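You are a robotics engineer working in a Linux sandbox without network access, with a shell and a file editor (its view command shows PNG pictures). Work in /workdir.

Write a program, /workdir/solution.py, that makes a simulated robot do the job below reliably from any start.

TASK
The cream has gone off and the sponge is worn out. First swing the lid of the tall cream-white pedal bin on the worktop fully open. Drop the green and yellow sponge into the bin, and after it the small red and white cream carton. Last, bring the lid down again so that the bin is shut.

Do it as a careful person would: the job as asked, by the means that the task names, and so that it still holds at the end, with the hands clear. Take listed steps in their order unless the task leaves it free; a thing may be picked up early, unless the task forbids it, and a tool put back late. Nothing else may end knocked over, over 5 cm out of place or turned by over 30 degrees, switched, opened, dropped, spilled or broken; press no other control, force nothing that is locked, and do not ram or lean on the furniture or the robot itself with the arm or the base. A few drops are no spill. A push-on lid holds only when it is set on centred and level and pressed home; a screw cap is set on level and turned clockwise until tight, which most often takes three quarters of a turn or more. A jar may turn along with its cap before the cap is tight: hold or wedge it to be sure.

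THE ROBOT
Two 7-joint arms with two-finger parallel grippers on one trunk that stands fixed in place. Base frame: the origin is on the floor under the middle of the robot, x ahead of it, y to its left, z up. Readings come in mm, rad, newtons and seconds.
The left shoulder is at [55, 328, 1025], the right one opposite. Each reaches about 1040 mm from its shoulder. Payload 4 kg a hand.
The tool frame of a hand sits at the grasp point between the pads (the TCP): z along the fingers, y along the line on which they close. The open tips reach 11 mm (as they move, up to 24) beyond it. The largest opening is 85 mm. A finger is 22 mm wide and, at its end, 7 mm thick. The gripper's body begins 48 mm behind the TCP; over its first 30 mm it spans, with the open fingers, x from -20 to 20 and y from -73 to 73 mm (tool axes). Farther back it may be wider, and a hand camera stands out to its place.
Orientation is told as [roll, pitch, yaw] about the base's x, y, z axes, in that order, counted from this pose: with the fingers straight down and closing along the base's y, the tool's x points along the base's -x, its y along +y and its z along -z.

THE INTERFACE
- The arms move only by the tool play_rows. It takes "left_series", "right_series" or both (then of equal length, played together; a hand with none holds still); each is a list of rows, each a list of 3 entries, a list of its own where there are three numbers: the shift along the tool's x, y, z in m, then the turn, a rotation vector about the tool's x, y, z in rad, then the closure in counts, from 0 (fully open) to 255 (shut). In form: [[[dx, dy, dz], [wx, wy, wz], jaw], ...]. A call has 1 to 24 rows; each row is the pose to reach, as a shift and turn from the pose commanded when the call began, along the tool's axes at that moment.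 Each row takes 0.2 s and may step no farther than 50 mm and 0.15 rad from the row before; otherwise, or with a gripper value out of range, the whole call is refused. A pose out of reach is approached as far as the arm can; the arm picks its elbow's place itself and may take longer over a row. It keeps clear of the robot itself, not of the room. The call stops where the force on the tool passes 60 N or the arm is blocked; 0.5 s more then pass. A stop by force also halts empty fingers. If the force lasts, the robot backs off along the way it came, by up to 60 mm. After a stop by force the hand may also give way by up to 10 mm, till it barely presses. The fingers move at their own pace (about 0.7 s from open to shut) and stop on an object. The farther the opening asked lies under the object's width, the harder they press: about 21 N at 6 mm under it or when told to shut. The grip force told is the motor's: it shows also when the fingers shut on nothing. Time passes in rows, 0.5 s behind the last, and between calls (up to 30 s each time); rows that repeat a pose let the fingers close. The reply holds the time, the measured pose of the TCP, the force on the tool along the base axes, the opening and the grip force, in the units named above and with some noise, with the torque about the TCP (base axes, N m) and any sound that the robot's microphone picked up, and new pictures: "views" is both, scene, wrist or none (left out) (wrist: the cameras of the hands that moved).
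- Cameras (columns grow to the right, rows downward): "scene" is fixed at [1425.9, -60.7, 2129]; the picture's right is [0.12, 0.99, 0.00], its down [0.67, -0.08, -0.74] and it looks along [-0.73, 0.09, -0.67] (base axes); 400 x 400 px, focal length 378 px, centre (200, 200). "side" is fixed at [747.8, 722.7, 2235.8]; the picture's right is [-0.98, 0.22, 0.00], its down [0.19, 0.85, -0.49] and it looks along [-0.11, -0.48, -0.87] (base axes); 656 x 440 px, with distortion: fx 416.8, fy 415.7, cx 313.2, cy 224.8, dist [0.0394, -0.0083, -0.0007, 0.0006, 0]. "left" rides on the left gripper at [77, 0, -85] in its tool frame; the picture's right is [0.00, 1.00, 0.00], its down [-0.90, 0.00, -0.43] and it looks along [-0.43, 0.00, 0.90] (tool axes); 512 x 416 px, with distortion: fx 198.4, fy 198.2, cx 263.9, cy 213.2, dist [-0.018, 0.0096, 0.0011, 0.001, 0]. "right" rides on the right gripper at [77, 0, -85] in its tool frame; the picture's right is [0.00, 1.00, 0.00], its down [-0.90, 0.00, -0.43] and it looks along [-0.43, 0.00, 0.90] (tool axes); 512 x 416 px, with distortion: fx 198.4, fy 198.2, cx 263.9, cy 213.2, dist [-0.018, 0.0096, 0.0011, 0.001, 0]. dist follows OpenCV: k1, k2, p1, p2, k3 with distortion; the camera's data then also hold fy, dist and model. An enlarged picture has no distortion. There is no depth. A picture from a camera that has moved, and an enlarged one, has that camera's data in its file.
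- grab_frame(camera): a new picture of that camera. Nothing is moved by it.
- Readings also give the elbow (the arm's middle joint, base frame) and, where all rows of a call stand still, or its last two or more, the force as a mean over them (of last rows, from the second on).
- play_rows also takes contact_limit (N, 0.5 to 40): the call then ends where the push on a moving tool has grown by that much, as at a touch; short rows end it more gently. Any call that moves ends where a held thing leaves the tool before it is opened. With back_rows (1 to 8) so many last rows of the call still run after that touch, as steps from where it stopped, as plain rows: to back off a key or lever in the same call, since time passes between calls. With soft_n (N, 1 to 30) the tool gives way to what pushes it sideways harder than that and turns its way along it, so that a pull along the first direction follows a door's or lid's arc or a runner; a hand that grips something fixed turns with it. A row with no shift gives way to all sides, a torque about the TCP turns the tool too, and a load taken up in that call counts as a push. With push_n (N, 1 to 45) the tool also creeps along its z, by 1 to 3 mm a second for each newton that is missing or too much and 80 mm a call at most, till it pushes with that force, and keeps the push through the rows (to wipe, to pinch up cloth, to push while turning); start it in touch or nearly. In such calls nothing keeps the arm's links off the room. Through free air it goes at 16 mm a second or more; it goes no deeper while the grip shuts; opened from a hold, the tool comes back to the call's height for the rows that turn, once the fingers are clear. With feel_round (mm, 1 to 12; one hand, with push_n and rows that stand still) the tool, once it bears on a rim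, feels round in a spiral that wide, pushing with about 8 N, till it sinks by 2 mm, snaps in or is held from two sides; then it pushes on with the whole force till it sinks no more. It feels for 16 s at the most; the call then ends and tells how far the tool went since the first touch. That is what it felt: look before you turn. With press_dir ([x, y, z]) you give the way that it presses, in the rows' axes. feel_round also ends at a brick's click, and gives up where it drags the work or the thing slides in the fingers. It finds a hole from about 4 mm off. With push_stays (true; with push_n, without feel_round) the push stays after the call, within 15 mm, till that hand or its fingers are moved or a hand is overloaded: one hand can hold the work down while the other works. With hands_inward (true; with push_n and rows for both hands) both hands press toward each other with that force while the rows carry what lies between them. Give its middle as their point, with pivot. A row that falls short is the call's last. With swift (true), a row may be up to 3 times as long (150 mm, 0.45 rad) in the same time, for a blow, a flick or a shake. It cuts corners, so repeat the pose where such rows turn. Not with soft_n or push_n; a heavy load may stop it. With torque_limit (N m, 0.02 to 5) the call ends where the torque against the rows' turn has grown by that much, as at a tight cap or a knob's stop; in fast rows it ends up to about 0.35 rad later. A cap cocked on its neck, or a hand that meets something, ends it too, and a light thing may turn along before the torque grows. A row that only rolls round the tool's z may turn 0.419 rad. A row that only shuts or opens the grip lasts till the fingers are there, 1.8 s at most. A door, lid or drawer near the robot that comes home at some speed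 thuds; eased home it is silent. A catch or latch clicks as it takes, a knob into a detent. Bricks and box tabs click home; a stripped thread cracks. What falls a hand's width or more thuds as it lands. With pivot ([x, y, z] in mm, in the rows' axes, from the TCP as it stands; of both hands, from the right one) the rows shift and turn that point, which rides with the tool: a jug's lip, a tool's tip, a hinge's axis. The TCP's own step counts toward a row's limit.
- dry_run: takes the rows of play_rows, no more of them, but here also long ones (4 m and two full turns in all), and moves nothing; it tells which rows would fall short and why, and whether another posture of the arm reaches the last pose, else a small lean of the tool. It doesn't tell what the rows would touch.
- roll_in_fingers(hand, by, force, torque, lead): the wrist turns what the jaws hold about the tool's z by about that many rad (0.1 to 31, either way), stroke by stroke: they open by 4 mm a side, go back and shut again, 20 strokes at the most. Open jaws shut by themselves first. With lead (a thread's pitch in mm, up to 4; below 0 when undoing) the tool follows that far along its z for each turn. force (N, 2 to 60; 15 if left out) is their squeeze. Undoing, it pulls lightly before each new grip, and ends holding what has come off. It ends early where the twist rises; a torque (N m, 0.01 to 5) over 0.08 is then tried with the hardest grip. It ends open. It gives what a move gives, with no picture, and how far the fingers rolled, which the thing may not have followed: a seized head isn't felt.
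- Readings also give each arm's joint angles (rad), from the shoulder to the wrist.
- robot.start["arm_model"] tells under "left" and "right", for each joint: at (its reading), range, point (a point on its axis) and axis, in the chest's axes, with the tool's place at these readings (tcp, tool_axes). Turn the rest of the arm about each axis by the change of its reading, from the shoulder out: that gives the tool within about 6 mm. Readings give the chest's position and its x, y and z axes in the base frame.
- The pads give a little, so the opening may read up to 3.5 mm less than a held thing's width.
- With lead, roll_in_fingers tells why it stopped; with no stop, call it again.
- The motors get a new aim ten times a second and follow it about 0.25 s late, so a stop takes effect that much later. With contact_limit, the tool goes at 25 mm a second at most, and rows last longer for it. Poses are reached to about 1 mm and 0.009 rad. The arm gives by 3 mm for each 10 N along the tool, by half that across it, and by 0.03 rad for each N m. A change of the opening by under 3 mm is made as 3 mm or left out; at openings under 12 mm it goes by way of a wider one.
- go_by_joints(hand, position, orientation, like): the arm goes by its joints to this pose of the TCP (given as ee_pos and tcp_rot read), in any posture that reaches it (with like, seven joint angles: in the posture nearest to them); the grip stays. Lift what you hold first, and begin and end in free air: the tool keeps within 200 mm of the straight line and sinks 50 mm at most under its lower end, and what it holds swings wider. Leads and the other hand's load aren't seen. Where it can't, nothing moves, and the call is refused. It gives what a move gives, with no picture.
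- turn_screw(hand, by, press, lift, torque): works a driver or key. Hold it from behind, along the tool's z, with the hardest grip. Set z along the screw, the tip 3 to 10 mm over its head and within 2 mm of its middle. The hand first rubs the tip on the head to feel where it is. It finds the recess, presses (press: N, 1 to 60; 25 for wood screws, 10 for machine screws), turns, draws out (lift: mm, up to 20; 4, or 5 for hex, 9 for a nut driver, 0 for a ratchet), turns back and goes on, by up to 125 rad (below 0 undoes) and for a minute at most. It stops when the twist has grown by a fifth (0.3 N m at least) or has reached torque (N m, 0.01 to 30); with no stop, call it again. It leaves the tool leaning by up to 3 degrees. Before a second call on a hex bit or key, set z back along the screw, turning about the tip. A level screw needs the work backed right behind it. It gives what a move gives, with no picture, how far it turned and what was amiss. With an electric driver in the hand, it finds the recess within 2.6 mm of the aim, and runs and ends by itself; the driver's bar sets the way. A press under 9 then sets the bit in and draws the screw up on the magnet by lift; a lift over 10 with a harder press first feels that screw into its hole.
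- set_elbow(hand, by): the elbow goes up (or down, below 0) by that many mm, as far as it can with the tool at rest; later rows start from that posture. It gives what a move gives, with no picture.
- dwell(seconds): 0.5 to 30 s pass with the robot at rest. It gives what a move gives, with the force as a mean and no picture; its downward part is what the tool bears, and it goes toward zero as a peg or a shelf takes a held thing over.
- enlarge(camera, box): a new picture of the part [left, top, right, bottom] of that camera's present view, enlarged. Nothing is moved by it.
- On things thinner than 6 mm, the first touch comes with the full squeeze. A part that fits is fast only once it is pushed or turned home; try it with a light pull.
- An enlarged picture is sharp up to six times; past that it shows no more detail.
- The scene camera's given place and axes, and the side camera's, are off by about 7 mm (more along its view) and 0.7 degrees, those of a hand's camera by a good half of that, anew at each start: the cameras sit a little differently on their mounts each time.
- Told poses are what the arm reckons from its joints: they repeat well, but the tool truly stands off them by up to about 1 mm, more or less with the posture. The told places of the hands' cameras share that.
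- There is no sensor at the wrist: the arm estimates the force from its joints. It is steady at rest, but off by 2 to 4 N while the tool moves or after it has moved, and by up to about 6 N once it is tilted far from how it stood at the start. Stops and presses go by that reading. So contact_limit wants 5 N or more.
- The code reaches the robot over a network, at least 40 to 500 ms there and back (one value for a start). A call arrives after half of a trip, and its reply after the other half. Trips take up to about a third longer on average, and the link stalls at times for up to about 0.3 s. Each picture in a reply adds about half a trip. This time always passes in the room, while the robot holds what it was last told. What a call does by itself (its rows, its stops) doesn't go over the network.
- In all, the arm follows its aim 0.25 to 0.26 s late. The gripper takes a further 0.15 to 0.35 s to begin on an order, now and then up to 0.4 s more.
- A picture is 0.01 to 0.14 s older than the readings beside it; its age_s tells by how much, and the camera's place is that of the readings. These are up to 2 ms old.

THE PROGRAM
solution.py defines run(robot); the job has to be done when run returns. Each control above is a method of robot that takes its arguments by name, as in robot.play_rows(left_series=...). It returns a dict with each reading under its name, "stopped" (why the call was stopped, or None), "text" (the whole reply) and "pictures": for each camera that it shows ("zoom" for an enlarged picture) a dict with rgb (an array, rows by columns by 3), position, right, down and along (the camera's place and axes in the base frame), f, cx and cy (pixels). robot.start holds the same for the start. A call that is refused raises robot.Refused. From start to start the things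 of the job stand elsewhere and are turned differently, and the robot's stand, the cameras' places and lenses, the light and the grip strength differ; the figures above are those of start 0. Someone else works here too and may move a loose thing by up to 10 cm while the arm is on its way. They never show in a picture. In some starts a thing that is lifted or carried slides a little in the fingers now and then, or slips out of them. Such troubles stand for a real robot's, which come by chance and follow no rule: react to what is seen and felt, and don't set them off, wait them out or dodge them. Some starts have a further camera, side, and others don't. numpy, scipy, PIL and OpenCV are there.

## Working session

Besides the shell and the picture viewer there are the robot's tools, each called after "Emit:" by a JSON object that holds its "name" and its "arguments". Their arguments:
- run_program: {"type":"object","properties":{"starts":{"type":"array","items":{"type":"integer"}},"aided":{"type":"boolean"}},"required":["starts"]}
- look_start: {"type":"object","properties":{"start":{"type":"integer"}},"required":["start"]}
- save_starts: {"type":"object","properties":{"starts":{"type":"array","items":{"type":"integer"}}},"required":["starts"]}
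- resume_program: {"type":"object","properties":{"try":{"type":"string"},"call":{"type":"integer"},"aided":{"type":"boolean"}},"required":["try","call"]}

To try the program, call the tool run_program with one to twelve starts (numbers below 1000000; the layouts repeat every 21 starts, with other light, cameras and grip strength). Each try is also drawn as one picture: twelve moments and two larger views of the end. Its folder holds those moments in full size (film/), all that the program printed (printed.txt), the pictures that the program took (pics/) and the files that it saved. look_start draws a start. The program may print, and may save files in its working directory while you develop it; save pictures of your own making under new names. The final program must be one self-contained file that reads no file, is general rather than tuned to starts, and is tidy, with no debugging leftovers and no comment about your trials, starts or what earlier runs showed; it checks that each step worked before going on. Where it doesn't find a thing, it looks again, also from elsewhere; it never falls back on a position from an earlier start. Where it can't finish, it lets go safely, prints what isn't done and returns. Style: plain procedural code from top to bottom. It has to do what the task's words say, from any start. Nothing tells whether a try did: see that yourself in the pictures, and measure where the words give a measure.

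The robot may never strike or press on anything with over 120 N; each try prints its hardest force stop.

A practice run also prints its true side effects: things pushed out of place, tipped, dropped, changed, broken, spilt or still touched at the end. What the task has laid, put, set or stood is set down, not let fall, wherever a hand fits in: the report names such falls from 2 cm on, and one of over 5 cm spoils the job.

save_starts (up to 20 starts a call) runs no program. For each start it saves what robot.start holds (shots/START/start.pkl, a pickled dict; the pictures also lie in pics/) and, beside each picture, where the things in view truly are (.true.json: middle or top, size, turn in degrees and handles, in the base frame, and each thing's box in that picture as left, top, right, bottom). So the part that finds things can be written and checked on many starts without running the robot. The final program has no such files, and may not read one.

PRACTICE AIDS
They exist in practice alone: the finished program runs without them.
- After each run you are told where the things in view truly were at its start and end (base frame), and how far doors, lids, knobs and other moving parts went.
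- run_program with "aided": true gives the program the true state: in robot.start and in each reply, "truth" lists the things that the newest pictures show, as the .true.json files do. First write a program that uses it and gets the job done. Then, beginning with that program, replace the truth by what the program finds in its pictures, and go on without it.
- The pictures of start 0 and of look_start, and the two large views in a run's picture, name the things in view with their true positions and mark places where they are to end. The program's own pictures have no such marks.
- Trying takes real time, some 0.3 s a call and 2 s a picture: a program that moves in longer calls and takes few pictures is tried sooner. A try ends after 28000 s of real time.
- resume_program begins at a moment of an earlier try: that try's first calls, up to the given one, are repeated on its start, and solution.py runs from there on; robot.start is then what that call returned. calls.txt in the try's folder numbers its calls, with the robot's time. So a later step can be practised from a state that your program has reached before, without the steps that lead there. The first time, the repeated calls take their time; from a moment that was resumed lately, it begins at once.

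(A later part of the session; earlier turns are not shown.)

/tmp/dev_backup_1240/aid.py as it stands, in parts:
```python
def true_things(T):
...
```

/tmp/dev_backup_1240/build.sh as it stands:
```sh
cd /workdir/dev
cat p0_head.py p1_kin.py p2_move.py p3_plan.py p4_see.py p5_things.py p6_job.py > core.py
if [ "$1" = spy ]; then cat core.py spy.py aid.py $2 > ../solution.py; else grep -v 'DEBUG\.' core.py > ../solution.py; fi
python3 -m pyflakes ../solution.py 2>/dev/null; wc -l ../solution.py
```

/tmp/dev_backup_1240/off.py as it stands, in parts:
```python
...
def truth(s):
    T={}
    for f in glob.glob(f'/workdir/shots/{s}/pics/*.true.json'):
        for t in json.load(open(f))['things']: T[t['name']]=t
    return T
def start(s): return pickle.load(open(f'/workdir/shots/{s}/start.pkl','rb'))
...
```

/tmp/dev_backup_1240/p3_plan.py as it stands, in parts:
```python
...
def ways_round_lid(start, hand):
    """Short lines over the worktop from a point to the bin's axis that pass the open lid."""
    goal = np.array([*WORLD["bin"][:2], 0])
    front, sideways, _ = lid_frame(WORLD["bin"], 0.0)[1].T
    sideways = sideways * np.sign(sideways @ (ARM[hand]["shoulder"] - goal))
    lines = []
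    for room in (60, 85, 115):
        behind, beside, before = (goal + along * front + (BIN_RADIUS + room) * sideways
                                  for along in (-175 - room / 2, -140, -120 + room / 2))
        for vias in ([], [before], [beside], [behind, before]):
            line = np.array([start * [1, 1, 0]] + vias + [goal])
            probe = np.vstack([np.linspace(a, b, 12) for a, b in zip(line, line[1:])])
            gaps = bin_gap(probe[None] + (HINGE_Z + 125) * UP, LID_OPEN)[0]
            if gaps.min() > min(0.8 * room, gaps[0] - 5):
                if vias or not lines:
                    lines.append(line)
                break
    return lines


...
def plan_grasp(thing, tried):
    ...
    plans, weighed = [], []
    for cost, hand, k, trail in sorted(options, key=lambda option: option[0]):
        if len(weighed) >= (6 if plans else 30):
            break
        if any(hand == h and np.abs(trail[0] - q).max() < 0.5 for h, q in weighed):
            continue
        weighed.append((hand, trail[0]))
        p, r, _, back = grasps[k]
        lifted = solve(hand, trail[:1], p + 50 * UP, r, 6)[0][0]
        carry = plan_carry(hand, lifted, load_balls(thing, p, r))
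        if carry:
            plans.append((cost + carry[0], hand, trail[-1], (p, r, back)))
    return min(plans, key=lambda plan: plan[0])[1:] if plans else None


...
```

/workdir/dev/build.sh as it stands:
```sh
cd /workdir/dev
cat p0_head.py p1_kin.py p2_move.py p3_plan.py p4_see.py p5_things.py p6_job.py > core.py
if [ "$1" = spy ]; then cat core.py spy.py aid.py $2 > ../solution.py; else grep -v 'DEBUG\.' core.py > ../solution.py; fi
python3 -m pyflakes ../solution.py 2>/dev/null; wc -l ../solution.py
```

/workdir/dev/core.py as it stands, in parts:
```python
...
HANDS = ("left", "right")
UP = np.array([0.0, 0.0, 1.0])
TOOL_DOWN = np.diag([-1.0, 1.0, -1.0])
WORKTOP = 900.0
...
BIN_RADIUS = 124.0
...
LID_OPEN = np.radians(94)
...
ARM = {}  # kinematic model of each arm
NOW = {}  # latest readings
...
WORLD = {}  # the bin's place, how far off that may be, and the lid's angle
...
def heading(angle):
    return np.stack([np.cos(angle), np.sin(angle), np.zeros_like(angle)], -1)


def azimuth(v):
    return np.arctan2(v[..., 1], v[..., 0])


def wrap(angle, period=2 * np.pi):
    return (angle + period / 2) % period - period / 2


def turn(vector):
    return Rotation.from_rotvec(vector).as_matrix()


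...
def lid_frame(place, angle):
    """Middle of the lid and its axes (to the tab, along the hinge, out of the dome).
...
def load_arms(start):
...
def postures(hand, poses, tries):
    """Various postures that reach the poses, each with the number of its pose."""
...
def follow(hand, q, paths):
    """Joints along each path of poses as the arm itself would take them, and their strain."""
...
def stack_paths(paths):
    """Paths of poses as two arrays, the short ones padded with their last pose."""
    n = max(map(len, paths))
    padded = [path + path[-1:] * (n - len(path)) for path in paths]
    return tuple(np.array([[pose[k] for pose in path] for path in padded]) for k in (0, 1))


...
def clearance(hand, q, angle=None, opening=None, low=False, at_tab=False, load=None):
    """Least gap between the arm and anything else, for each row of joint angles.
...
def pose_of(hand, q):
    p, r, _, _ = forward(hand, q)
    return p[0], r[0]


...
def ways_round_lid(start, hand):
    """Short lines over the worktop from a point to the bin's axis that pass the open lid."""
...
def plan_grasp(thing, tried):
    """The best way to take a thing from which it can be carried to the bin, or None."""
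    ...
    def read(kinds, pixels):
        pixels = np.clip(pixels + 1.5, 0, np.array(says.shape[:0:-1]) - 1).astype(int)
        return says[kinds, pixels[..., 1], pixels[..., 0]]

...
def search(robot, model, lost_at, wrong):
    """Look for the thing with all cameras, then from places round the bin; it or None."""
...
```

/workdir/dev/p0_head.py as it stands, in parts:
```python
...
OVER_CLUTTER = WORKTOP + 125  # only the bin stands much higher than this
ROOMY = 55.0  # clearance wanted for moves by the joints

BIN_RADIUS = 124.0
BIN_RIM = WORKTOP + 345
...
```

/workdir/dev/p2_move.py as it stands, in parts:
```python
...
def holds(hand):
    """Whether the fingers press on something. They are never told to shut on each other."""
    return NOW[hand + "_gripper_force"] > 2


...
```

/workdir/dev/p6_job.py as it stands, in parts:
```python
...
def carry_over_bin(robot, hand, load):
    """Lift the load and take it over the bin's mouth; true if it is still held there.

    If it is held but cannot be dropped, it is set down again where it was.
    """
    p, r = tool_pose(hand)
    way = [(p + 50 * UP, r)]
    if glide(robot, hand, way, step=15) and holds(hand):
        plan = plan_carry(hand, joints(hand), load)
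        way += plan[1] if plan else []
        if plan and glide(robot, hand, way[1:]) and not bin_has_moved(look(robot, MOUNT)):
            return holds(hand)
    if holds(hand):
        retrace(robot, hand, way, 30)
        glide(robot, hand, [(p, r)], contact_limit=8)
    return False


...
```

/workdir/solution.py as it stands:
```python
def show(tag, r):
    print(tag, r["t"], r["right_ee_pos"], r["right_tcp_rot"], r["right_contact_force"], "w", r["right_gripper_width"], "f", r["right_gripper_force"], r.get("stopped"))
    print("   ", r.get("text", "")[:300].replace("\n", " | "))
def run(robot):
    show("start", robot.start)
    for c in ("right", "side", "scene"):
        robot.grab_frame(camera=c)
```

Emit:
{"name": "resume_program", "arguments": {"try": "017_start114", "call": 80}}

```text
start 114: the program ran to its end; ended at 194 s after 3 calls; force stops 0; side effects: sponge is still touched; picture: runs/020_start114/film.png
truly, at the start (base frame, mm): pedal bin lid middle [572.0, -472.0, 1263.0], turned to -0.0 degrees (shut 0.0, open 94.0); sponge middle [768.0, -147.0, 916.0]; pedal bin middle [573.0, -472.0, 1072.0], turned -129.0 degrees; single cream carton middle [296.0, -536.0, 966.0], turned -132.0 degrees; lid middle [296.0, -536.0, 1031.0], turned -132.0 degrees; medium steel bowl middle [452.0, -780.0, 952.0], turned -135.0 degrees; vanilla batter middle [450.0, -784.0, 916.0]; pedal middle [457.0, -377.0, 939.0], turned to -0.0 degrees (shut 0.0, open 6.0)
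truly, at the end (base frame, mm): pedal bin lid middle [687.0, -566.0, 1374.0], turned to 94.0 degrees (shut 0.0, open 94.0); sponge middle [792.0, -135.0, 958.0]; pedal bin middle [573.0, -472.0, 1072.0], turned -130.0 degrees; single cream carton middle [296.0, -536.0, 966.0], turned -132.0 degrees; teaspoon middle [774.0, -322.0, 907.0], turned -141.0 degrees; wooden spoon middle [856.0, -332.0, 908.0], turned -131.0 degrees; top left drawer unit drawer middle [889.0, -139.0, 779.0], slid to 0.0 (shut 0.0, open 475.0); front left ring key middle [982.0, -381.0, 903.0], slid to -0.0 (shut 0.0, open 2.0); back left ring key middle [1010.0, -353.0, 903.0], slid to -0.0 (shut 0.0, open 2.0); middle ring key middle [954.0, -409.0, 903.0], slid to -0.0 (shut 0.0, open 2.0); hob power key middle [1053.0, -310.0, 903.0], slid to -0.0 (shut 0.0, open 2.0); right ring key middle [926.0, -438.0, 903.0], slid to -0.0 (shut 0.0, open 2.0); hob minus key middle [883.0, -480.0, 903.0], slid to -0.0 (shut 0.0, open 2.0); hob plus key middle [855.0, -508.0, 903.0], slid to -0.0 (shut 0.0, open 2.0); second left drawer unit drawer middle [889.0, -139.0, 635.0], slid to 0.0 (shut 0.0, open 475.0); tea towel middle [1150.0, -144.0, 903.0], its own corners [[1113.0, 55.0, 901.0], [1111.0, 50.0, 903.0], [1116.0, 46.0, 904.0], [1120.0, 43.0, 906.0]], 26% lying open
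truly, parts that move: pedal bin lid turns from 0 (shut) to 94 (open) degrees: -0 at the start, -0 to 94 on the way, 94 at the end; pedal turns from 0 (shut) to 6 (open) degrees: -0 at the start, -0 to -0 on the way, -0 at the end; top left drawer unit drawer slides from 0 (shut) to 475 (open) mm: 0 at the start, 0 to 0 on the way, 0 at the end; front left ring key slides from 0 (shut) to 2 (open) mm: -0 at the start, -0 to -0 on the way, -0 at the end; back left ring key slides from 0 (shut) to 2 (open) mm: -0 at the start, -0 to -0 on the way, -0 at the end; middle ring key slides from 0 (shut) to 2 (open) mm: -0 at the start, -0 to -0 on the way, -0 at the end; second left drawer unit drawer slides from 0 (shut) to 475 (open) mm: 0 at the start, 0 to 0 on the way, 0 at the end; hob power key slides from 0 (shut) to 2 (open) mm: -0 at the start, -0 to -0 on the way, -0 at the end
start 192.3 [784.9, -160.3, 988.2] [-0.344, -0.002, 2.155] [-0.7, 2.9, -0.7] w 38.5 f 1.1 None
    t: 192.3 | left_ee_pos: [369.5, 328.9, 1330.2] | left_tcp_rot: [0.002, 0.841, -3.14] | left_contact_force: [0.8, 0.3, 0.7] | left_ft_torque: [-0.22, -0.1, -0.05] | left_gripper_width: 85.2 | left_gripper_force: 0.0 | left_joint angles: [-0.009, -0.499, 0.0, 1.6, -0.007, 1.201, 0.007] | left_elbow: [-142.0, 333.8, 1
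```

```bash
cd /workdir; cp dev/clean_v1.py solution.py; cd dev; cat spy.py | head -150; cat off.py | head -80; grep -n "set_opening" ../runs/016_start85/printed.txt | head -20
```

```text
# dev only
import json,time,functools
np.set_printoptions(precision=2,suppress=True,linewidth=250)
DEBUG={}; TRUE={}; SHOT=[]; STACK=[]
LOG=open('log.txt','w')
def log(*a): print('%6.1f'%NOW.get('t',0),'  '*len(STACK),*a,file=LOG,flush=True)
def brief(x):
    if isinstance(x,dict):
        if 'centre' in x and 'share' in x:
            s='<%s az%.0f up%.0f sh%.2f'%(x['centre'].round(),np.degrees(azimuth(x['axes'][:,0])),x['axes'][2,2],x['share'])
            k='sponge' if x['size'][0]>80 else 'single cream carton'
            if k in TRUE: s+=' ERR %s'%(x['centre']-TRUE[k]['centre'])[:2].round()
            return s+'>'
        if 'rgb' in x: return x['name']
        if 'rests' in x: return 'sponge' if x['size'][0]>80 else 'carton'
        return '{'+' '.join('%s:%s'%(k,brief(v)) for k,v in x.items())+'}'
    if isinstance(x,(list,tuple)): return '['+' '.join(map(brief,x[:5]))+']' if len(x)<9 else '[%d]'%len(x)
    if isinstance(x,np.ndarray): return str(x) if x.size<8 else '~'
    if isinstance(x,float): return '%.2f'%x
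    return str(x)
def traced(name,show=()):
    f=globals()[name]
    @functools.wraps(f)
    def g(*a,**k):
        STACK.append(name); DEBUG.clear(); t=time.process_time()
        try: r=f(*a,**k)
        finally: STACK.pop()
        extra=''
        if name in('survey_bin','measure_lid'):
            extra='bin %s lid %.1f'%(WORLD['bin'],np.degrees(WORLD['lid']))
            if 'pedal bin lid' in TRUE and 'pedal bin' in TRUE:
                W=true_things(TRUE); m,ax=lid_frame(WORLD['bin'],WORLD['lid']); m2,ax2=lid_frame(W['bin'],W['lid'])
                extra+=' TABERR %s truelid %.1f'%(((m+ax[:,0]*135-m2-ax2[:,0]*135)@ax2).round(),np.degrees(W['lid']))
        if name in('glide','set_opening'):
            h=a[1]; extra='%s F%s w%s/%s %s %s'%(tool_pose(h)[0].round(),NOW[h+'_contact_force'],NOW[h+'_gripper_width'],NOW[h+'_gripper_force'],NOW['stopped'] or '',[l for l in NOW['text'].split('\n') if not l.startswith(('left_','right_','chest','t:','left joints allow','right joints allow'))] or '')
        if name=='travel' and r and np.abs(joints(a[1])-a[2]).max()>0.25 and 'rest' not in STACK and 'go_to_view' not in STACK: log('POSTURE',a[2],'got',joints(a[1]))
        if name=='go_by_joints': extra='want %s got %s'%(a[2],joints(a[1]))
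        if name=='foresee' and 'swing_lid' in STACK and 'travel' not in STACK and r is None:
            tr,c=follow(a[0],joints(a[0])[None],stack_paths([a[1]])); lo,hi=ARM[a[0]]['range']
            extra='strain %s spare %.2f jump %.2f gap %.0f'%(c,np.minimum(tr-lo,hi-tr).min(),np.abs(np.diff(tr[0],axis=0)).max(),clearance(a[0],tr[0,1:],a[3],**k).min())
        if name=='foresee' and not extra: return r
        if name=='go_by_joints' and r: return r
        quiet=(name in('rest','travel') and r) or (name=='glide' and r and 'travel' in STACK)
        if not quiet: log(name,*[brief(a[i]) for i in show if i<len(a)],'->',brief(r),brief(DEBUG) if DEBUG else '',extra,'cpu%.0f'%(time.process_time()-t))
        DEBUG.clear()
        return r
    globals()[name]=g
for n,s in dict(foresee=(),go_by_joints=(1,),glide=(1,),set_opening=(1,2),travel=(1,),rest=(1,),retrace=(1,),plan_swing=(0,),plan_grasp=(),go_to_view=(1,),guess_bin=(),locate_bin=(),mouth_is_open=(),bin_has_moved=(),bin_is_in_place=(),spot=(0,),shows_in_bin=(),survey_bin=(),measure_lid=(),fork_lid=(),swing_lid=(),go_to_tab=(),search=(),close_in=(),pick_up=(),carry_over_bin=(),look_into_bin=(),drop_in_bin=(1,),find_bin=(),find_bin_again=()).items(): traced(n,s)
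_note=note
def note(reply):
    for t in reply.get('truth',[]): TRUE[t['name']]=t
    return _note(reply)
_mv=make_view
def make_view(name,picture):
    if NOW['t']>0:
        SHOT.append(dict(tag='/'.join(STACK),cam=name,T=dict(TRUE),t=NOW['t'],q={h:joints(h).tolist() for h in HANDS},w={h:NOW[h+'_gripper_width'] for h in HANDS},mount=MOUNT[name].tolist(),bin=None if WORLD['bin'] is None else list(WORLD['bin']),lid=float(WORLD['lid'])))
        json.dump(SHOT,open('shots.json','w'))
    return _mv(name,picture)
import json,pickle,glob,os
import numpy as np, cv2
def loadpic(f):
    c=json.load(open(f[:-4]+'.json'))
    c={k:(np.array(v) if isinstance(v,list) else v) for k,v in c.items()}
    c['rgb']=cv2.imread(f)[:,:,::-1].copy(); return c
def truth(s):
    T={}
    for f in glob.glob(f'/workdir/shots/{s}/pics/*.true.json'):
        for t in json.load(open(f))['things']: T[t['name']]=t
    return T
def start(s): return pickle.load(open(f'/workdir/shots/{s}/start.pkl','rb'))
def true_bin(s):
    T=truth(s%21); l=T['pedal bin lid']; C=np.array(T['pedal bin']['centre']); C[2]=0
    u=np.array(l['handles'][0])-l['pivot']; u[2]=0; u/=np.linalg.norm(u)
    return C,u,np.cross(u,[0,0,1.])
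def rect(c,C,u,a,z,ur,ar,s=4):
    U,A=np.meshgrid(np.arange(ur[0],ur[1],1/s),np.arange(ar[0],ar[1],1/s),indexing='ij')
    P=C+U[...,None]*u+A[...,None]*a+[0,0,z]
    d=P-c['position']; zz=d@c['along']
    x=c['cx']+c['f']*(d@c['right'])/zz; y=c['cy']+c.get('fy',c['f'])*(d@c['down'])/zz
    im=cv2.remap(c['rgb'][:,:,::-1].copy(),x.astype('f4'),y.astype('f4'),cv2.INTER_LINEAR)
    for k in range(ur[0],ur[1],10):
        yy=int((k-ur[0])*s); cv2.line(im,(0,yy),(im.shape[1],yy),(0,255,0),1); cv2.putText(im,str(k),(0,yy-2),0,.4,(0,0,255))
    for k in range(ar[0],ar[1],10):
        xx=int((k-ar[0])*s); cv2.line(im,(xx,0),(xx,im.shape[0]),(0,255,0),1); cv2.putText(im,str(k),(xx+2,12),0,.4,(0,0,255))
    return im
def shots(run):
    S=json.load(open(run+'/shots.json'))
    F=[f for f in sorted(glob.glob(run+'/pics/*.png')) if not os.path.basename(f).startswith('000_')]
    assert len(F)>=len(S),(run,len(F),len(S))
    for s,f in zip(S,F): s['file']=f; s['start']=int(run.split('start')[-1]); s['run']=os.path.basename(run)
    return S
def allshots(pat='/workdir/runs/0*'):
    return [shots(r) for r in sorted(glob.glob(pat)) if os.path.exists(r+'/shots.json')]
```

```bash
cd /workdir/dev; cat fake.py; cat aid.py; head -60 ../runs/016_start93/printed.txt | cut -c1-220
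```

```text
# kinematic stand-in for the robot
import sys,time,copy
for f in ('p0_head','p1_kin','p2_move','p3_plan','aid'): exec(open(f+'.py').read())
import off
class Refused(Exception): pass
class Fake:
    Refused=Refused
    def __init__(s,n,seed):
        s.start=off.start(n); load_arms(s.start); s.rng=np.random.default_rng(seed)
        s.T=copy.deepcopy(off.truth(n)); s.start['truth']=list(s.T.values())
        if seed:
            W=true_things(s.T)
            for nm in ('sponge','single cream carton'):
                t=s.T[nm]
                while 1:
                    d=np.array([*s.rng.uniform(-70,70,2),0])
                    if np.linalg.norm((np.array(t['centre'])+d)[:2]-W['bin'][:2])>205: break
                a=s.rng.uniform(-.7,.7); c=np.array(t['centre'])
                if nm=='sponge': t['corners']=[(turn(UP*a)@(np.array(k)-c)+c+d).tolist() for k in t['corners']]
                else: t['yaw']+=np.degrees(a)
                t['centre']=(c+d).tolist()
        s.q={h:np.array(s.start[h+'_joint angles']) for h in HANDS}; s.w={h:85. for h in HANDS}; s.t=0; s.n=0
    def reply(s):
        r={'t':s.t,'stopped':None,'text':'','truth':list(s.T.values()),'pictures':{}}; s.n+=1
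        for h in HANDS:
            p,R=pose_of(h,s.q[h])
            r.update({h+'_ee_pos':p,h+'_tcp_rot':Rotation.from_matrix(R@TOOL_DOWN).as_euler('xyz'),h+'_joint angles':s.q[h].copy(),h+'_gripper_width':s.w[h],h+'_gripper_force':0,h+'_contact_force':[0,0,0],h+'_elbow':[0,0,0]})
        return r
    def play_rows(s,left_series=None,right_series=None,**k):
        for h,rows in (('left',left_series),('right',right_series)):
            if rows:
                p,R=pose_of(h,s.q[h])
                path=[(p+R@np.array(d)*1000,R@turn(w)) for d,w,_ in rows]
                s.q[h]=follow(h,s.q[h][None],stack_paths([path]))[0][0,-1]; s.w[h]=85*(1-rows[-1][2]/255); s.t+=.2*len(rows)+1.2
        return s.reply()
    def go_by_joints(s,hand,position,orientation,like):
        if s.rng.random()<0.05: raise Refused('no')
        s.q[hand]=np.array(like); s.t+=3; return s.reply()
    def dwell(s,seconds): return s.reply()
    def grab_frame(s,camera): return s.reply()
def true_things(T):
    l=T['pedal bin lid']; b=T['pedal bin']
    ax=np.array(l['axis']); u=np.cross(UP,ax)
    if l['now']<1:
        u=np.array(l['handles'][0])-l['pivot']
    else:
        u=np.array(b['centre'])-l['pivot']
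    out={'bin':np.array([*b['centre'][:2],azimuth(u)]),'lid':np.radians(l['now'])}
    if 'sponge' in T:
        s=T['sponge']; cs=np.array(s['corners']); e=[cs[1]-cs[0],cs[2]-cs[1]]; e=max(e,key=lambda v:np.hypot(v[0],v[1]))
        out['sponge']={'centre':np.array(s['centre']),'axes':turn(UP*azimuth(e)),'size':np.array([90,60,32.])}
    if 'single cream carton' in T:
        c=T['single cream carton']
        out['carton']={'centre':np.array(c['centre'])-[0,0,2],'axes':turn(UP*np.radians(c['yaw'])),'size':np.array([57,57,128.])}
    return out
The job is done.
```

```bash
cd /workdir/dev; cat > z1.py <<'EOF'
import glob,re
for f in sorted(glob.glob('/workdir/runs/01[0-6]_*/log.txt')+glob.glob('/workdir/runs/00[5-9]_*/log.txt')):
    L=open(f).read().split('\n'); out=[]
    for i,l in enumerate(L):
        m=re.search(r'set_opening (\w+) (37\.\d+|20\.\d+|44\.\d+) -> .*?\[\s*(\S+)\s+(\S+)\s+(\S+)\] F.* w(\S+)/(\S+)',l)
        if m and any('pick_up' in x for x in L[i:i+3]) :
            fs=[m.group(7)]
            for x in L[i+1:i+7]:
                if 'set_opening' in x: break
                g=re.search(r'glide .* w(\S+)/(\S+)',x)
                if g: fs.append(g.group(2))
            out.append('%s z%s %s'%('S' if m.group(2)[:2]=='37' else 'C' if m.group(2)[:2]=='44' else 'e',m.group(5),'>'.join(fs)))
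    print(f.split('/')[-2],' | '.join(out))
EOF
python3 z1.py
```

```text
008_start25 
008_start28 
008_start31 
008_start32 
008_start35 
008_start38 
009_start0 
009_start1 
009_start12 
009_start2 
009_start4 
009_start8 
010_start0 
010_start12 
010_start2 
010_start4 
011_start0 S z932. 8.6>7.3>7.2 | C z1000. 21.0>21.0>20.7
011_start3 S z930. 9.8>7.9>8.1 | C z1002. 34.6>34.9>34.7
012_start42 S z931. 9.1>7.2>7.8 | C z1002. 35.2>35.3>34.9
012_start43 S z930. 9.9>7.9>7.4 | C z1000. 30.2>30.9>30.8
012_start44 S z931. 10.1>8.2>7.9 | C z1000. 42.1>41.9>41.9
012_start45 S z930. 9.1>7.5>7.3 | C z1000. 39.7>40.0>40.2
012_start46 S z932. 9.3>7.2>6.9 | C z1000. 20.8>20.1>20.8
012_start47 S z932. 9.0>7.9>7.3 | C z1001. 23.9>23.7>23.6
012_start48 S z938. 7.6>5.2>4.4 | C z1001. 38.6>39.0>38.8
012_start49 S z931. 8.7>7.4>7.7 | C z1001. 35.9>36.1>35.5
012_start50 S z930. 9.4>7.8>7.4 | C z1002. 43.7>43.5>43.7
012_start51 S z938. 7.8>5.0>5.1 | C z1000. 34.7>35.2>35.1
012_start52 S z932. 8.7>7.2>6.8 | C z1001. 40.5>40.8>41.1
012_start53 S z930. 9.2>7.2>8.0 | C z1002. 41.7>0.2 | C z1001. 41.1>42.4>41.5
013_start54 S z931. 8.6>8.0>7.8 | S z932. 9.1>7.5>7.4 | C z1001. 24.8>24.8>24.2 | C z938. 24.6>25.0>25.0
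013_start55 S z936. 8.0>7.0>6.9 | S z936. 8.7>6.7>6.1 | C z1000. 31.0>31.0>30.9
013_start56 S z932. 8.6>6.8>6.0 | S z932. 9.7>7.0>7.8 | C z1000. 41.8>41.6>41.4 | C z942. 39.2>38.5>39.3
013_start57 S z932. 9.6>7.2>7.7 | e z944. 13.7>12.6>13.1 | C z1000. 29.8>30.4>29.7 | C z939. 30.0>29.6>29.5
013_start58 S z932. 9.2>7.5>7.0 | e z944. 12.5>12.4>12.1 | C z1001. 26.7>27.5>0.1 | C z943. 26.3>26.7>0.0 | C z938. 26.9>0.1 | C z937. 27.2>0.1 | C z938. 26.2>26.7>26.1
013_start59 S z932. 9.9>7.9>7.6 | S z931. 8.9>7.6>7.6 | C z1000. 29.0>29.2>29.0
013_start60 S z937. 7.7>5.6>6.4 | S z931. 8.6>8.0>7.2 | C z1000. 30.5>30.7>30.7
013_start61 S z932. 12.2>7.7>7.4
013_start62 S z931. 9.0>5.6>7.8 | S z932. 8.4>7.5>8.0 | C z1001. 42.9>42.4>42.9 | C z938. 42.8>42.6>43.0
014_start55 S z937. 8.5>6.7>6.9 | S z937. 7.4>8.7>5.6 | C z1001. 30.8>30.4>31.0 | C z1000. 31.1>31.0>31.1
014_start64 S z930. 9.7>7.9>8.0 | S z930. 9.4>7.9>7.6 | C z1000. 26.6>26.9>27.1
014_start66 S z930. 9.2>7.9>7.7 | S z931. 9.9>7.3>7.0 | C z1000. 20.8>20.7>21.0 | C z1001. 21.0>20.5>21.1
014_start71 S z935. 8.4>6.0>5.9 | S z930. 9.3>7.8>7.6 | C z1000. 38.8>39.0>38.4 | C z938. 38.9>38.9>38.7
014_start72 S z939. 7.9>5.8>6.1
014_start73 S z931. 9.0>7.1>7.4 | S z932. 9.0>7.2>6.9 | C z1000. 35.6>35.5>35.4 | C z951. 36.0>35.7>35.7
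014_start74 S z932. 12.6>8.1>7.3 | S z930. 9.1>7.7>7.4 | C z1001. 31.8>32.3>32.1 | C z943. 31.7>31.6>31.8
014_start79 S z932. 9.0>7.5>7.2 | S z931. 9.7>7.1>6.9 | C z1001. 24.0>23.0>23.5 | C z1002. 24.1>24.0>23.8
015_start71 
016_start101 S z931. 8.7>7.2>7.3 | C z1002. 38.1>37.0>38.0
016_start102 S z931. 9.7>11.3>7.8 | C z1001. 38.0>37.7>38.0
016_start103 S z931. 9.5>7.4>7.2 | C z1000. 29.4>28.5>28.5
016_start104 S z932. 9.2>7.5>7.4 | C z1001. 42.4>42.8>42.6
016_start85 S z930. 9.5>7.6>8.2 | C z1001. 40.9>40.9>40.6
016_start87 S z930. 9.6>7.9>7.7 | C z1002. 35.8>35.3>35.5
016_start92 S z930. 9.8>7.5>7.7 | C z1000. 29.7>30.0>29.4
016_start93 S z936. 7.7>6.3>7.0 | C z1000. 24.0>23.5>23.6
016_start96 S z932. 9.4>7.5>7.7 | C z1000. 39.8>39.8>40.0
016_start97 S z936. 8.2>5.4>5.9 | C z1001. 41.2>40.8>40.5
016_start98 S z933. 8.1>6.4>6.7 | C z1000. 38.7>38.7>38.8
016_start99 S z932. 9.3>8.1>7.1 | C z1000. 34.6>34.8>34.9
```

```bash
cd /workdir/dev; grep -n "slant" p3_plan.py; cat > z2.py <<'EOF'
import sys,time,copy,pickle
import off
exec(open('core.py').read()); exec(open('aid.py').read())
part=int(sys.argv[1])
def setq(h,q):
    p,R=pose_of(h,q); NOW.update({h+'_ee_pos':p,h+'_tcp_rot':Rotation.from_matrix(R@TOOL_DOWN).as_euler('xyz'),h+'_joint angles':np.array(q,float),h+'_gripper_width':85.})
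orig=grasp_poses
def slant_of(g): return abs(np.degrees(np.arcsin(g[1][2,1])))
for n in range(part,21,2):
    s=off.start(n); load_arms(s); NOW.update(s); T=off.truth(n); W=true_things(T)
    WORLD.update(bin=W['bin'],doubt=0,lid=LID_OPEN)
    for hand in HANDS:
        options = np.array([[o, -0.5, 0, 1.6, 0, 1.2, 0] for o in (-0.7, -1.3, -1.9, 0)])
        room = np.min([clearance(hand, options, a) for a in np.linspace(0, LID_OPEN, 4)], axis=0)
        setq(hand,options[np.argsort(-np.minimum(room, 130), kind="stable")[0]])
    rng=np.random.default_rng(n); out=[]
    if 'sponge' not in W: print(n,'no sponge'); continue
    for k in range(10):
        th=copy.deepcopy(W['sponge'])
        if k>1:
            while 1:
                d=np.array([*rng.uniform(-80,80,2),0])
                if np.linalg.norm((th['centre']+d)[:2]-W['bin'][:2])>205: break
            th['centre']=th['centre']+d; th['axes']=turn(UP*rng.uniform(-1.6,1.6))@th['axes']
        res=[]
        for lim in (25,12):
            grasp_poses=lambda t:[g for g in orig(t) if abs(np.degrees(np.arcsin(g[1][2,1])))<lim/ (1 if lim>20 else 1) and (lim>20 or g[0][2]<WORKTOP+27+6.2+3.1)]
            pl=plan_grasp(th,[])
            res.append('--' if not pl else '%s%d'%(pl[0][0],round((pl[2][0][2]-927))))
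            if pl and pl[2][0][2]<937: break
        out.append('/'.join(res))
    print(n,W['sponge']['centre'][:2].round(),' '.join(out),flush=True)
EOF
export OMP_NUM_THREADS=1 OPENBLAS_NUM_THREADS=1; (timeout 560 python3 z2.py 0 > f0.txt 2>&1 &) ; timeout 560 python3 z2.py 1 > f1.txt 2>&1; sleep 15; cat f0.txt f1.txt | sort -n
```

```text
80:        for lean, slant in itertools.product((0, 15, -15, 30, -30, 45, -45), (0, 10, -10, 20, -20)):
81:            if tall and abs(slant) > 10:
83:            r = upright @ turn(np.radians([0, lean, 0])) @ turn(np.radians([slant, 0, 0]))
84:            rise = 0 if tall else 35 * np.sin(np.radians(abs(slant))) + abs(lean) / 15
89:            out.append((p, r, abs(lean) / (60 if tall else 30) + abs(slant) / 8, back))
0 [663. 557.] l1 l1 l2 l1 l1 l2 l1 l1 l1 l1
1 [439. 258.] l0 l0 l0 l0 l0 l0 l0 l0 l0 l0
2 [576. 290.] l1 l0 l0 l0 l0 l0 l0 l1 l1 l0
3 [122. 757.] l0 l0 l0 l0 l0 l0 l0 l0 l0 l0
4 [593. 315.] l6 l0 l1 l0 l1 l1 l1 l0 l0 l1
5 [646. 305.] l1 l1 l6 --/-- --/-- l6 l1 l2 --/-- l1
6 [700. 576.] l7 l7 l1 l7 l12/l7 l1 l6 l1 l12/-- l6
7 [648. 508.] l1 l1 l1 l1 l1 l6 l1 l1 l6 l1
8 [130. 554.] l6 l6 l0 l0 l1 l7 l7 l1 l0 l1
9 [ 768. -147.] r7 r7 r2 r2 r2 r7 r1 r2 r7 r2
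10 [603. 375.] l1 l1 l1 l0 l1 l1 l1 l1 l0 l1
11 [557. 394.] l0 l0 l0 l0 l0 l1 l0 l1 l0 l0
12 [647. 629.] l1 l1 l6 l1 l6 l1 l1 l6 l1 l12/l8
13 [657. 471.] l6 l6 l1 l1 l1 l1 l1 l1 l1 l6
14 [753. 306.] l2 l2 --/-- l2 l7 l7 l7 l2 --/-- l13/l8
15 [643. 388.] l1 l1 l1 l0 l1 l7 l1 l1 l1 l1
16 [647. 373.] l1 l1 l1 l1 l6 l6 l0 l1 l1 l1
17 [629. 473.] l1 l1 l1 l1 l1 l0 l1 l1 l0 l1
18 [641. 265.] l1 l1 l1 l0 l6 l1 l1 l0 l1 l1
19 [604. 335.] l1 l1 l1 l0 l1 l1 l6 l1 l6 l0
20 [734. 416.] l1 l1 l1 l7 l1 l1 l2 l12/-- l1 l7
```

```bash
cd /workdir/dev; cat > z3.py <<'EOF'
import sys,time,copy,pickle
import off
exec(open('core.py').read()); exec(open('aid.py').read())
def setq(h,q):
    p,R=pose_of(h,q); NOW.update({h+'_ee_pos':p,h+'_tcp_rot':Rotation.from_matrix(R@TOOL_DOWN).as_euler('xyz'),h+'_joint angles':np.array(q,float),h+'_gripper_width':85.})
def setup(n):
    s=off.start(n); load_arms(s); NOW.update(s); T=off.truth(n); W=true_things(T)
    WORLD.update(bin=W['bin'],doubt=0,lid=LID_OPEN)
    for hand in HANDS:
        options = np.array([[o, -0.5, 0, 1.6, 0, 1.2, 0] for o in (-0.7, -1.3, -1.9, 0)])
        room = np.min([clearance(hand, options, a) for a in np.linspace(0, LID_OPEN, 4)], axis=0)
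        setq(hand,options[np.argsort(-np.minimum(room, 130), kind="stable")[0]])
    return W
def cases(n,W):
    rng=np.random.default_rng(n)
    for k in range(10):
        th=copy.deepcopy(W['sponge'])
        if k>1:
            while 1:
                d=np.array([*rng.uniform(-80,80,2),0])
                if np.linalg.norm((th['centre']+d)[:2]-W['bin'][:2])>205: break
            th['centre']=th['centre']+d; th['axes']=turn(UP*rng.uniform(-1.6,1.6))@th['axes']
        yield k,th
if __name__=='__main__':
  for n,ks in ((5,(3,4,8)),(14,(2,8)),(6,(8,)),(20,(7,))):
    W=setup(n)
    for k,th in cases(n,W):
        if k not in ks: continue
        d=(th['centre']-W['bin'])[:2]
        G=grasp_poses(th); best=-99; nq=0
        paths = stack_paths([[(p - r[:, 2] * back * k / 4, r) for k in range(1, 5)] for p, r, _, back in G])
        for hand in HANDS:
            q,which=postures(hand,[g[:2] for g in G],14)
            if not len(q): continue
            trails, cost = follow(hand, q, [part[which] for part in paths]); ok=cost<np.inf
            nq+=ok.sum()
            if ok.any():
                gap=clearance(hand,trails[ok].reshape(-1,7),opening=85,low=True).reshape(ok.sum(),-1).min(1); best=max(best,gap.max())
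        print(n,k,'bin',W['bin'].round(2),'sponge',th['centre'].round(),'dist %.0f'%np.linalg.norm(d),'long axis vs radial %.0f'%np.degrees(wrap(azimuth(th['axes'][:,0])-azimuth(d),np.pi)),'postures',nq,'best gap %.0f'%best, 'sh dist %.0f'%np.linalg.norm((th['centre']-ARM['left']['shoulder'])[:2]))
EOF
export OMP_NUM_THREADS=1 OPENBLAS_NUM_THREADS=1; python3 z3.py
```

```text
5 3 bin [681.    24.     1.59] sponge [612. 234. 916.] dist 221 long axis vs radial -14 postures 414 best gap 34 sh dist 565
5 4 bin [681.    24.     1.59] sponge [631. 232. 916.] dist 214 long axis vs radial -70 postures 455 best gap -5 sh dist 584
5 8 bin [681.    24.     1.59] sponge [674. 235. 916.] dist 211 long axis vs radial 34 postures 283 best gap 13 sh dist 626
14 2 bin [686.    46.    -1.59] sponge [806. 284. 916.] dist 266 long axis vs radial -77 postures 230 best gap 37 sh dist 752
14 8 bin [686.    46.    -1.59] sponge [828. 274. 916.] dist 269 long axis vs radial 64 postures 114 best gap 41 sh dist 775
6 8 bin [657.    59.     1.75] sponge [756. 565. 916.] dist 516 long axis vs radial 28 postures 119 best gap 43 sh dist 740
20 7 bin [654.   113.     1.65] sponge [783. 466. 916.] dist 376 long axis vs radial 35 postures 112 best gap 43 sh dist 741
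```

```bash
cd /workdir/dev; cp -r . /tmp/dev_v1 2>/dev/null; python3 - <<'EOF'
import re
def sub(f,a,b):
    s=open(f).read(); assert s.count(a)==1,(f,a,s.count(a)); open(f,'w').write(s.replace(a,b))
sub('p3_plan.py','35 * np.sin(np.radians(abs(slant)))','18 * np.sin(np.radians(abs(slant)))')
sub('p3_plan.py','abs(slant) / 8, back','(slant / 9) ** 2, back')
sub('p3_plan.py','p + 50 * UP, r, 6','p + LIFT * UP, r, 6')
sub('p6_job.py','way = [(p + 50 * UP, r)]','way = [(p + LIFT * UP, r)]')
sub('p2_move.py','"_gripper_force"] > 2','"_gripper_force"] > 0.7')
sub('p0_head.py','ROOMY = 55.0  # clearance wanted for moves by the joints\n','ROOMY = 55.0  # clearance wanted for moves by the joints\nLIFT = 85.0  # straight up with a gripped thing, which clears the pedal\n')
EOF
bash build.sh spy
cat > z2.py <<'EOF'
from z3 import *
import z3
part=int(sys.argv[1])
for n in ([5,9,6],[14,20,12])[part]:
    W=setup(n); out=[]
    for k,th in cases(n,W):
        pl=plan_grasp(th,[])
        if not pl: out.append('--'); continue
        r=pl[2][1]; out.append('%s%.0f/%.0f'%(pl[0][0],abs(np.degrees(np.arcsin(r[2,1]))),pl[2][0][2]-927))
    print(n,' '.join(out),flush=True)
EOF
export OMP_NUM_THREADS=1 OPENBLAS_NUM_THREADS=1; (timeout 560 python3 z2.py 0 > f0.txt 2>&1 &) ; timeout 560 python3 z2.py 1 > f1.txt 2>&1; sleep 10; cat f0.txt f1.txt | sort -n
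```

```text
1589 ../solution.py
5 l0/1 l0/1 l10/3 l0/1 -- l10/3 l0/1 l0/1 -- l0/1
6 l10/4 l10/4 l0/1 l10/4 l10/4 l0/1 l10/3 l0/1 l20/6 l10/3
9 r10/4 r10/4 r9/5 r0/2 r0/2 r10/4 r0/1 r0/2 r10/4 r0/2
12 l0/1 l0/1 l10/3 l0/1 l10/3 l0/1 l0/1 l10/3 l0/1 l9/5
14 l10/4 l0/2 -- l0/2 l10/4 l10/4 l10/4 l0/2 l10/4 l9/5
20 l0/1 l0/1 l0/1 l10/4 l0/1 l0/1 l10/4 l20/6 l0/1 l10/4
```

```bash
cd /workdir/dev; cat > z4.py <<'EOF'
from z3 import *
import z3
n,kk=int(sys.argv[1]),int(sys.argv[2])
W=setup(n); th=dict(cases(n,W))[kk]
pc=z3.plan_carry; cr=z3.crowding
def crowd(hand,trails,need,angles=None,**how):
    c=cr(hand,trails,need,angles,**how)
    if len(trails):
        g=clearance(hand,trails.reshape(-1,7),**how).reshape(len(trails),-1)
        k=g.min(1).argmax()
        print('  crowding',hand,'load' in how,len(trails),'ok',(c<np.inf).sum(),'best %.0f at %d/%d'%(g[k].min(),g[k].argmin(),g.shape[1]))
    else: print('  crowding none')
    return c
z3.crowding=crowd
def carry(hand,q,load):
    p,r=pose_of(hand,q); print('carry',hand,p.round(),r[:,2].round(2),len(ways_round_lid(p+r@load[1,:3],hand))); return pc(hand,q,load)
z3.plan_carry=carry
print(bool(plan_grasp(th,[])))
EOF
export OMP_NUM_THREADS=1 OPENBLAS_NUM_THREADS=1; python3 z4.py 14 2 | head -40;  python3 z4.py 5 4 | head
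```

```text
  crowding left False 200 ok 58 best 37 at 0/5
carry left [ 802.  285. 1014.] [ 0.48 -0.12 -0.87] 1
  crowding left True 25 ok 0 best 1 at 15/33
carry left [ 802.  285. 1014.] [ 0.48 -0.12 -0.87] 1
  crowding left True 23 ok 0 best 1 at 15/33
carry left [ 802.  285. 1014.] [ 0.48 -0.12 -0.87] 1
  crowding left True 23 ok 0 best -0 at 16/33
carry left [ 804.  284. 1013.] [ 0.25 -0.06 -0.97] 1
  crowding left True 7 ok 0 best 2 at 13/32
carry left [ 802.  285. 1014.] [ 0.48 -0.12 -0.87] 1
  crowding left True 10 ok 0 best -21 at 18/33
carry left [ 802.  285. 1014.] [ 0.48 -0.12 -0.87] 1
  crowding left True 19 ok 0 best -0 at 13/33
carry left [ 804.  284. 1013.] [ 0.25 -0.06 -0.97] 1
  crowding left True 8 ok 0 best 2 at 13/32
carry left [ 802.  285. 1014.] [ 0.48 -0.12 -0.87] 1
  crowding left True 13 ok 0 best -0 at 12/33
carry left [ 802.  285. 1014.] [ 0.48 -0.12 -0.87] 1
  crowding left True 23 ok 0 best -0 at 12/33
carry left [ 802.  286. 1017.] [ 0.43 -0.29 -0.85] 1
  crowding left True 10 ok 0 best -15 at 11/32
carry left [ 802.  286. 1017.] [ 0.43 -0.29 -0.85] 1
  crowding left True 7 ok 0 best -27 at 16/32
carry left [ 802.  286. 1017.] [ 0.43 -0.29 -0.85] 1
  crowding left True 10 ok 0 best -1 at 13/32
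carry left [ 802.  286. 1017.] [ 0.43 -0.29 -0.85] 1
  crowding left True 6 ok 0 best -21 at 18/32
carry left [ 802.  286. 1017.] [ 0.43 -0.29 -0.85] 1
  crowding left True 5 ok 0 best -19 at 11/32
carry left [ 802.  286. 1017.] [ 0.43 -0.29 -0.85] 1
  crowding left True 20 ok 0 best 0 at 21/32
carry left [ 802.  286. 1017.] [ 0.43 -0.29 -0.85] 1
  crowding left True 9 ok 0 best 0 at 17/32
carry left [ 804.  284. 1013.] [ 0.25 -0.06 -0.97] 1
  crowding left True 1 ok 0 best -55 at 29/32
carry left [ 802.  286. 1017.] [ 0.43 -0.29 -0.85] 1
  crowding left True 20 ok 0 best 1 at 13/32
carry left [ 803.  287. 1020.] [ 0.37 -0.45 -0.81] 1
  crowding left True 23 ok 0 best 2 at 7/32
carry left [ 804.  284. 1013.] [ 0.25 -0.06 -0.97] 1
  crowding left False 200 ok 0 best -10 at 0/5
  crowding right False 193 ok 0 best -15 at 0/5
False
```

```bash
cd /workdir/dev; python3 - <<'EOF'
def sub(f,a,b):
    s=open(f).read(); assert s.count(a)==1,(f,a,s.count(a)); open(f,'w').write(s.replace(a,b))
sub('p3_plan.py','''        behind, beside, before = (goal + along * front + (BIN_RADIUS + room) * sideways
                                  for along in (-175 - room / 2, -140, -120 + room / 2))
        for vias in ([], [before], [beside], [behind, before]):
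''','''        far, behind, beside, before = (
            goal + along * front + (BIN_RADIUS + room) * sideways
            for along in (-200 - room, -175 - room / 2, -140, -120 + room / 2))
        for vias in ([], [before], [beside], [behind, before], [far, before]):
''')
EOF
bash build.sh spy; export OMP_NUM_THREADS=1 OPENBLAS_NUM_THREADS=1; python3 z4.py 14 2 | tail -8
cat > z5.py <<'EOF'
from z3 import *
part=int(sys.argv[1])
for n in range(part,21,2):
    W=setup(n); rng=np.random.default_rng(100+n); out=[]
    for name,size,z in (('sponge',[90,60,32.],916),('carton',[55,55,119.],959.5)):
        if name not in W: continue
        for k in range(7):
            th=copy.deepcopy(W[name]); th['size']=np.array(size); th['centre'][2]=z
            if k:
                while 1:
                    d=heading(rng.uniform(0,6.3))*rng.uniform(50,100)
                    o=(th['centre']+d-W['bin']*[1,1,0])@lid_frame(W['bin'],0.)[1]
                    if np.hypot(o[0],o[1])>205 and not (0<o[0]<240 and abs(o[1])<100): break
                th['centre']=th['centre']+d; th['axes']=turn(UP*rng.uniform(-.6,.6))@th['axes']
            pl=plan_grasp(th,[])
            out.append('--%s'%th['centre'][:2].round() if not pl else '%s%.0f'%(pl[0][0],abs(np.degrees(np.arcsin(pl[2][1][2,1])))))
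        out.append('|')
    print(n,' '.join(out),flush=True)
EOF
(timeout 550 python3 z5.py 0 > f0.txt 2>&1 &) ; timeout 550 python3 z5.py 1 > f1.txt 2>&1; sleep 20; cat f0.txt f1.txt | sort -n
```

```text
1590 ../solution.py
  crowding left True 67 ok 19 best 35 at 24/39
carry left [ 804.  284. 1013.] [ 0.25 -0.06 -0.97] 3
  crowding left True 18 ok 1 best 15 at 28/38
carry left [ 802.  285. 1014.] [ 0.48 -0.12 -0.87] 3
  crowding left True 28 ok 0 best -14 at 23/39
carry left [ 802.  285. 1014.] [ 0.48 -0.12 -0.87] 3
  crowding left True 47 ok 0 best -0 at 13/39
True
0 l0 l0 l0 l0 l10 l0 l0 | r0 r0 r0 r0 r0 r0 r0 |
1 l0 l0 l0 l0 l0 l0 l0 | r0 r0 r0 r0 r0 r0 r0 |
2 l0 l0 l0 l0 l0 l10 l0 | r0 r0 r0 r0 r0 r0 r0 |
3 l0 l0 l0 l0 l0 l0 l0 | l0 l0 l0 l0 l0 l0 l0 |
4 l0 l10 l10 l10 l10 l10 l0 | r0 r0 r0 r0 r0 r0 r0 |
5 l0 l10 l10 l0 l0 l0 l0 | r0 r0 r0 r0 r0 r0 r0 |
6 l10 l0 l0 l0 l0 l0 l9 | r0 r0 r0 r0 r0 r0 r0 |
7 l0 l0 l0 l0 l0 l0 l0 | r0 r0 r0 r0 r0 r0 r0 |
8 l10 l10 l0 l0 l10 l0 l0 | l0 l0 l0 l0 l0 l0 l0 |
9 r10 r0 r20 r9 r17 r0 r20 | r0 r0 r0 r0 r0 r0 r0 |
10 l0 l0 l0 l0 l0 l0 l0 | r0 r0 r0 l0 r0 l0 l0 |
11 l0 l0 l0 l0 l0 l10 l0 | r0 r0 r0 r0 r0 r0 r0 |
12 l0 l0 l0 l0 l0 l0 l0 | r0 r0 r0 r0 r0 r0 r0 |
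13 l10 l10 l0 l0 l10 l10 l0 | r0 r0 r0 r0 r0 r0 r0 |
14 l0 l0 l10 l10 l0 l0 l0 | r0 r0 r0 r0 r0 r0 r0 |
15 l0 l0 l0 l0 l0 l0 l0 | r0 r0 r0 r0 r0 r0 r0 |
16 l0 l0 l0 l0 l0 l0 l0 | r0 r0 r0 r0 r0 r0 r0 |
17 l0 l0 l0 l0 l0 l0 l0 | r0 r0 r0 r0 r0 r0 r0 |
19 l0 l10 l0 l0 l10 l0 l0 | r0 r0 r0 r0 r0 r0 r0 |
```

```bash
cd /workdir/dev; pkill -f z5.py; cat > f20.py <<'EOF'
_gp=grasp_poses
def grasp_poses(t):
    G=_gp(t)
    return [g for g in G if abs(np.degrees(np.arcsin(g[1][2,1])))>15] if t['size'][0]>80 else G
EOF
bash build.sh spy f20.py
```

```text
1594 ../solution.py
```

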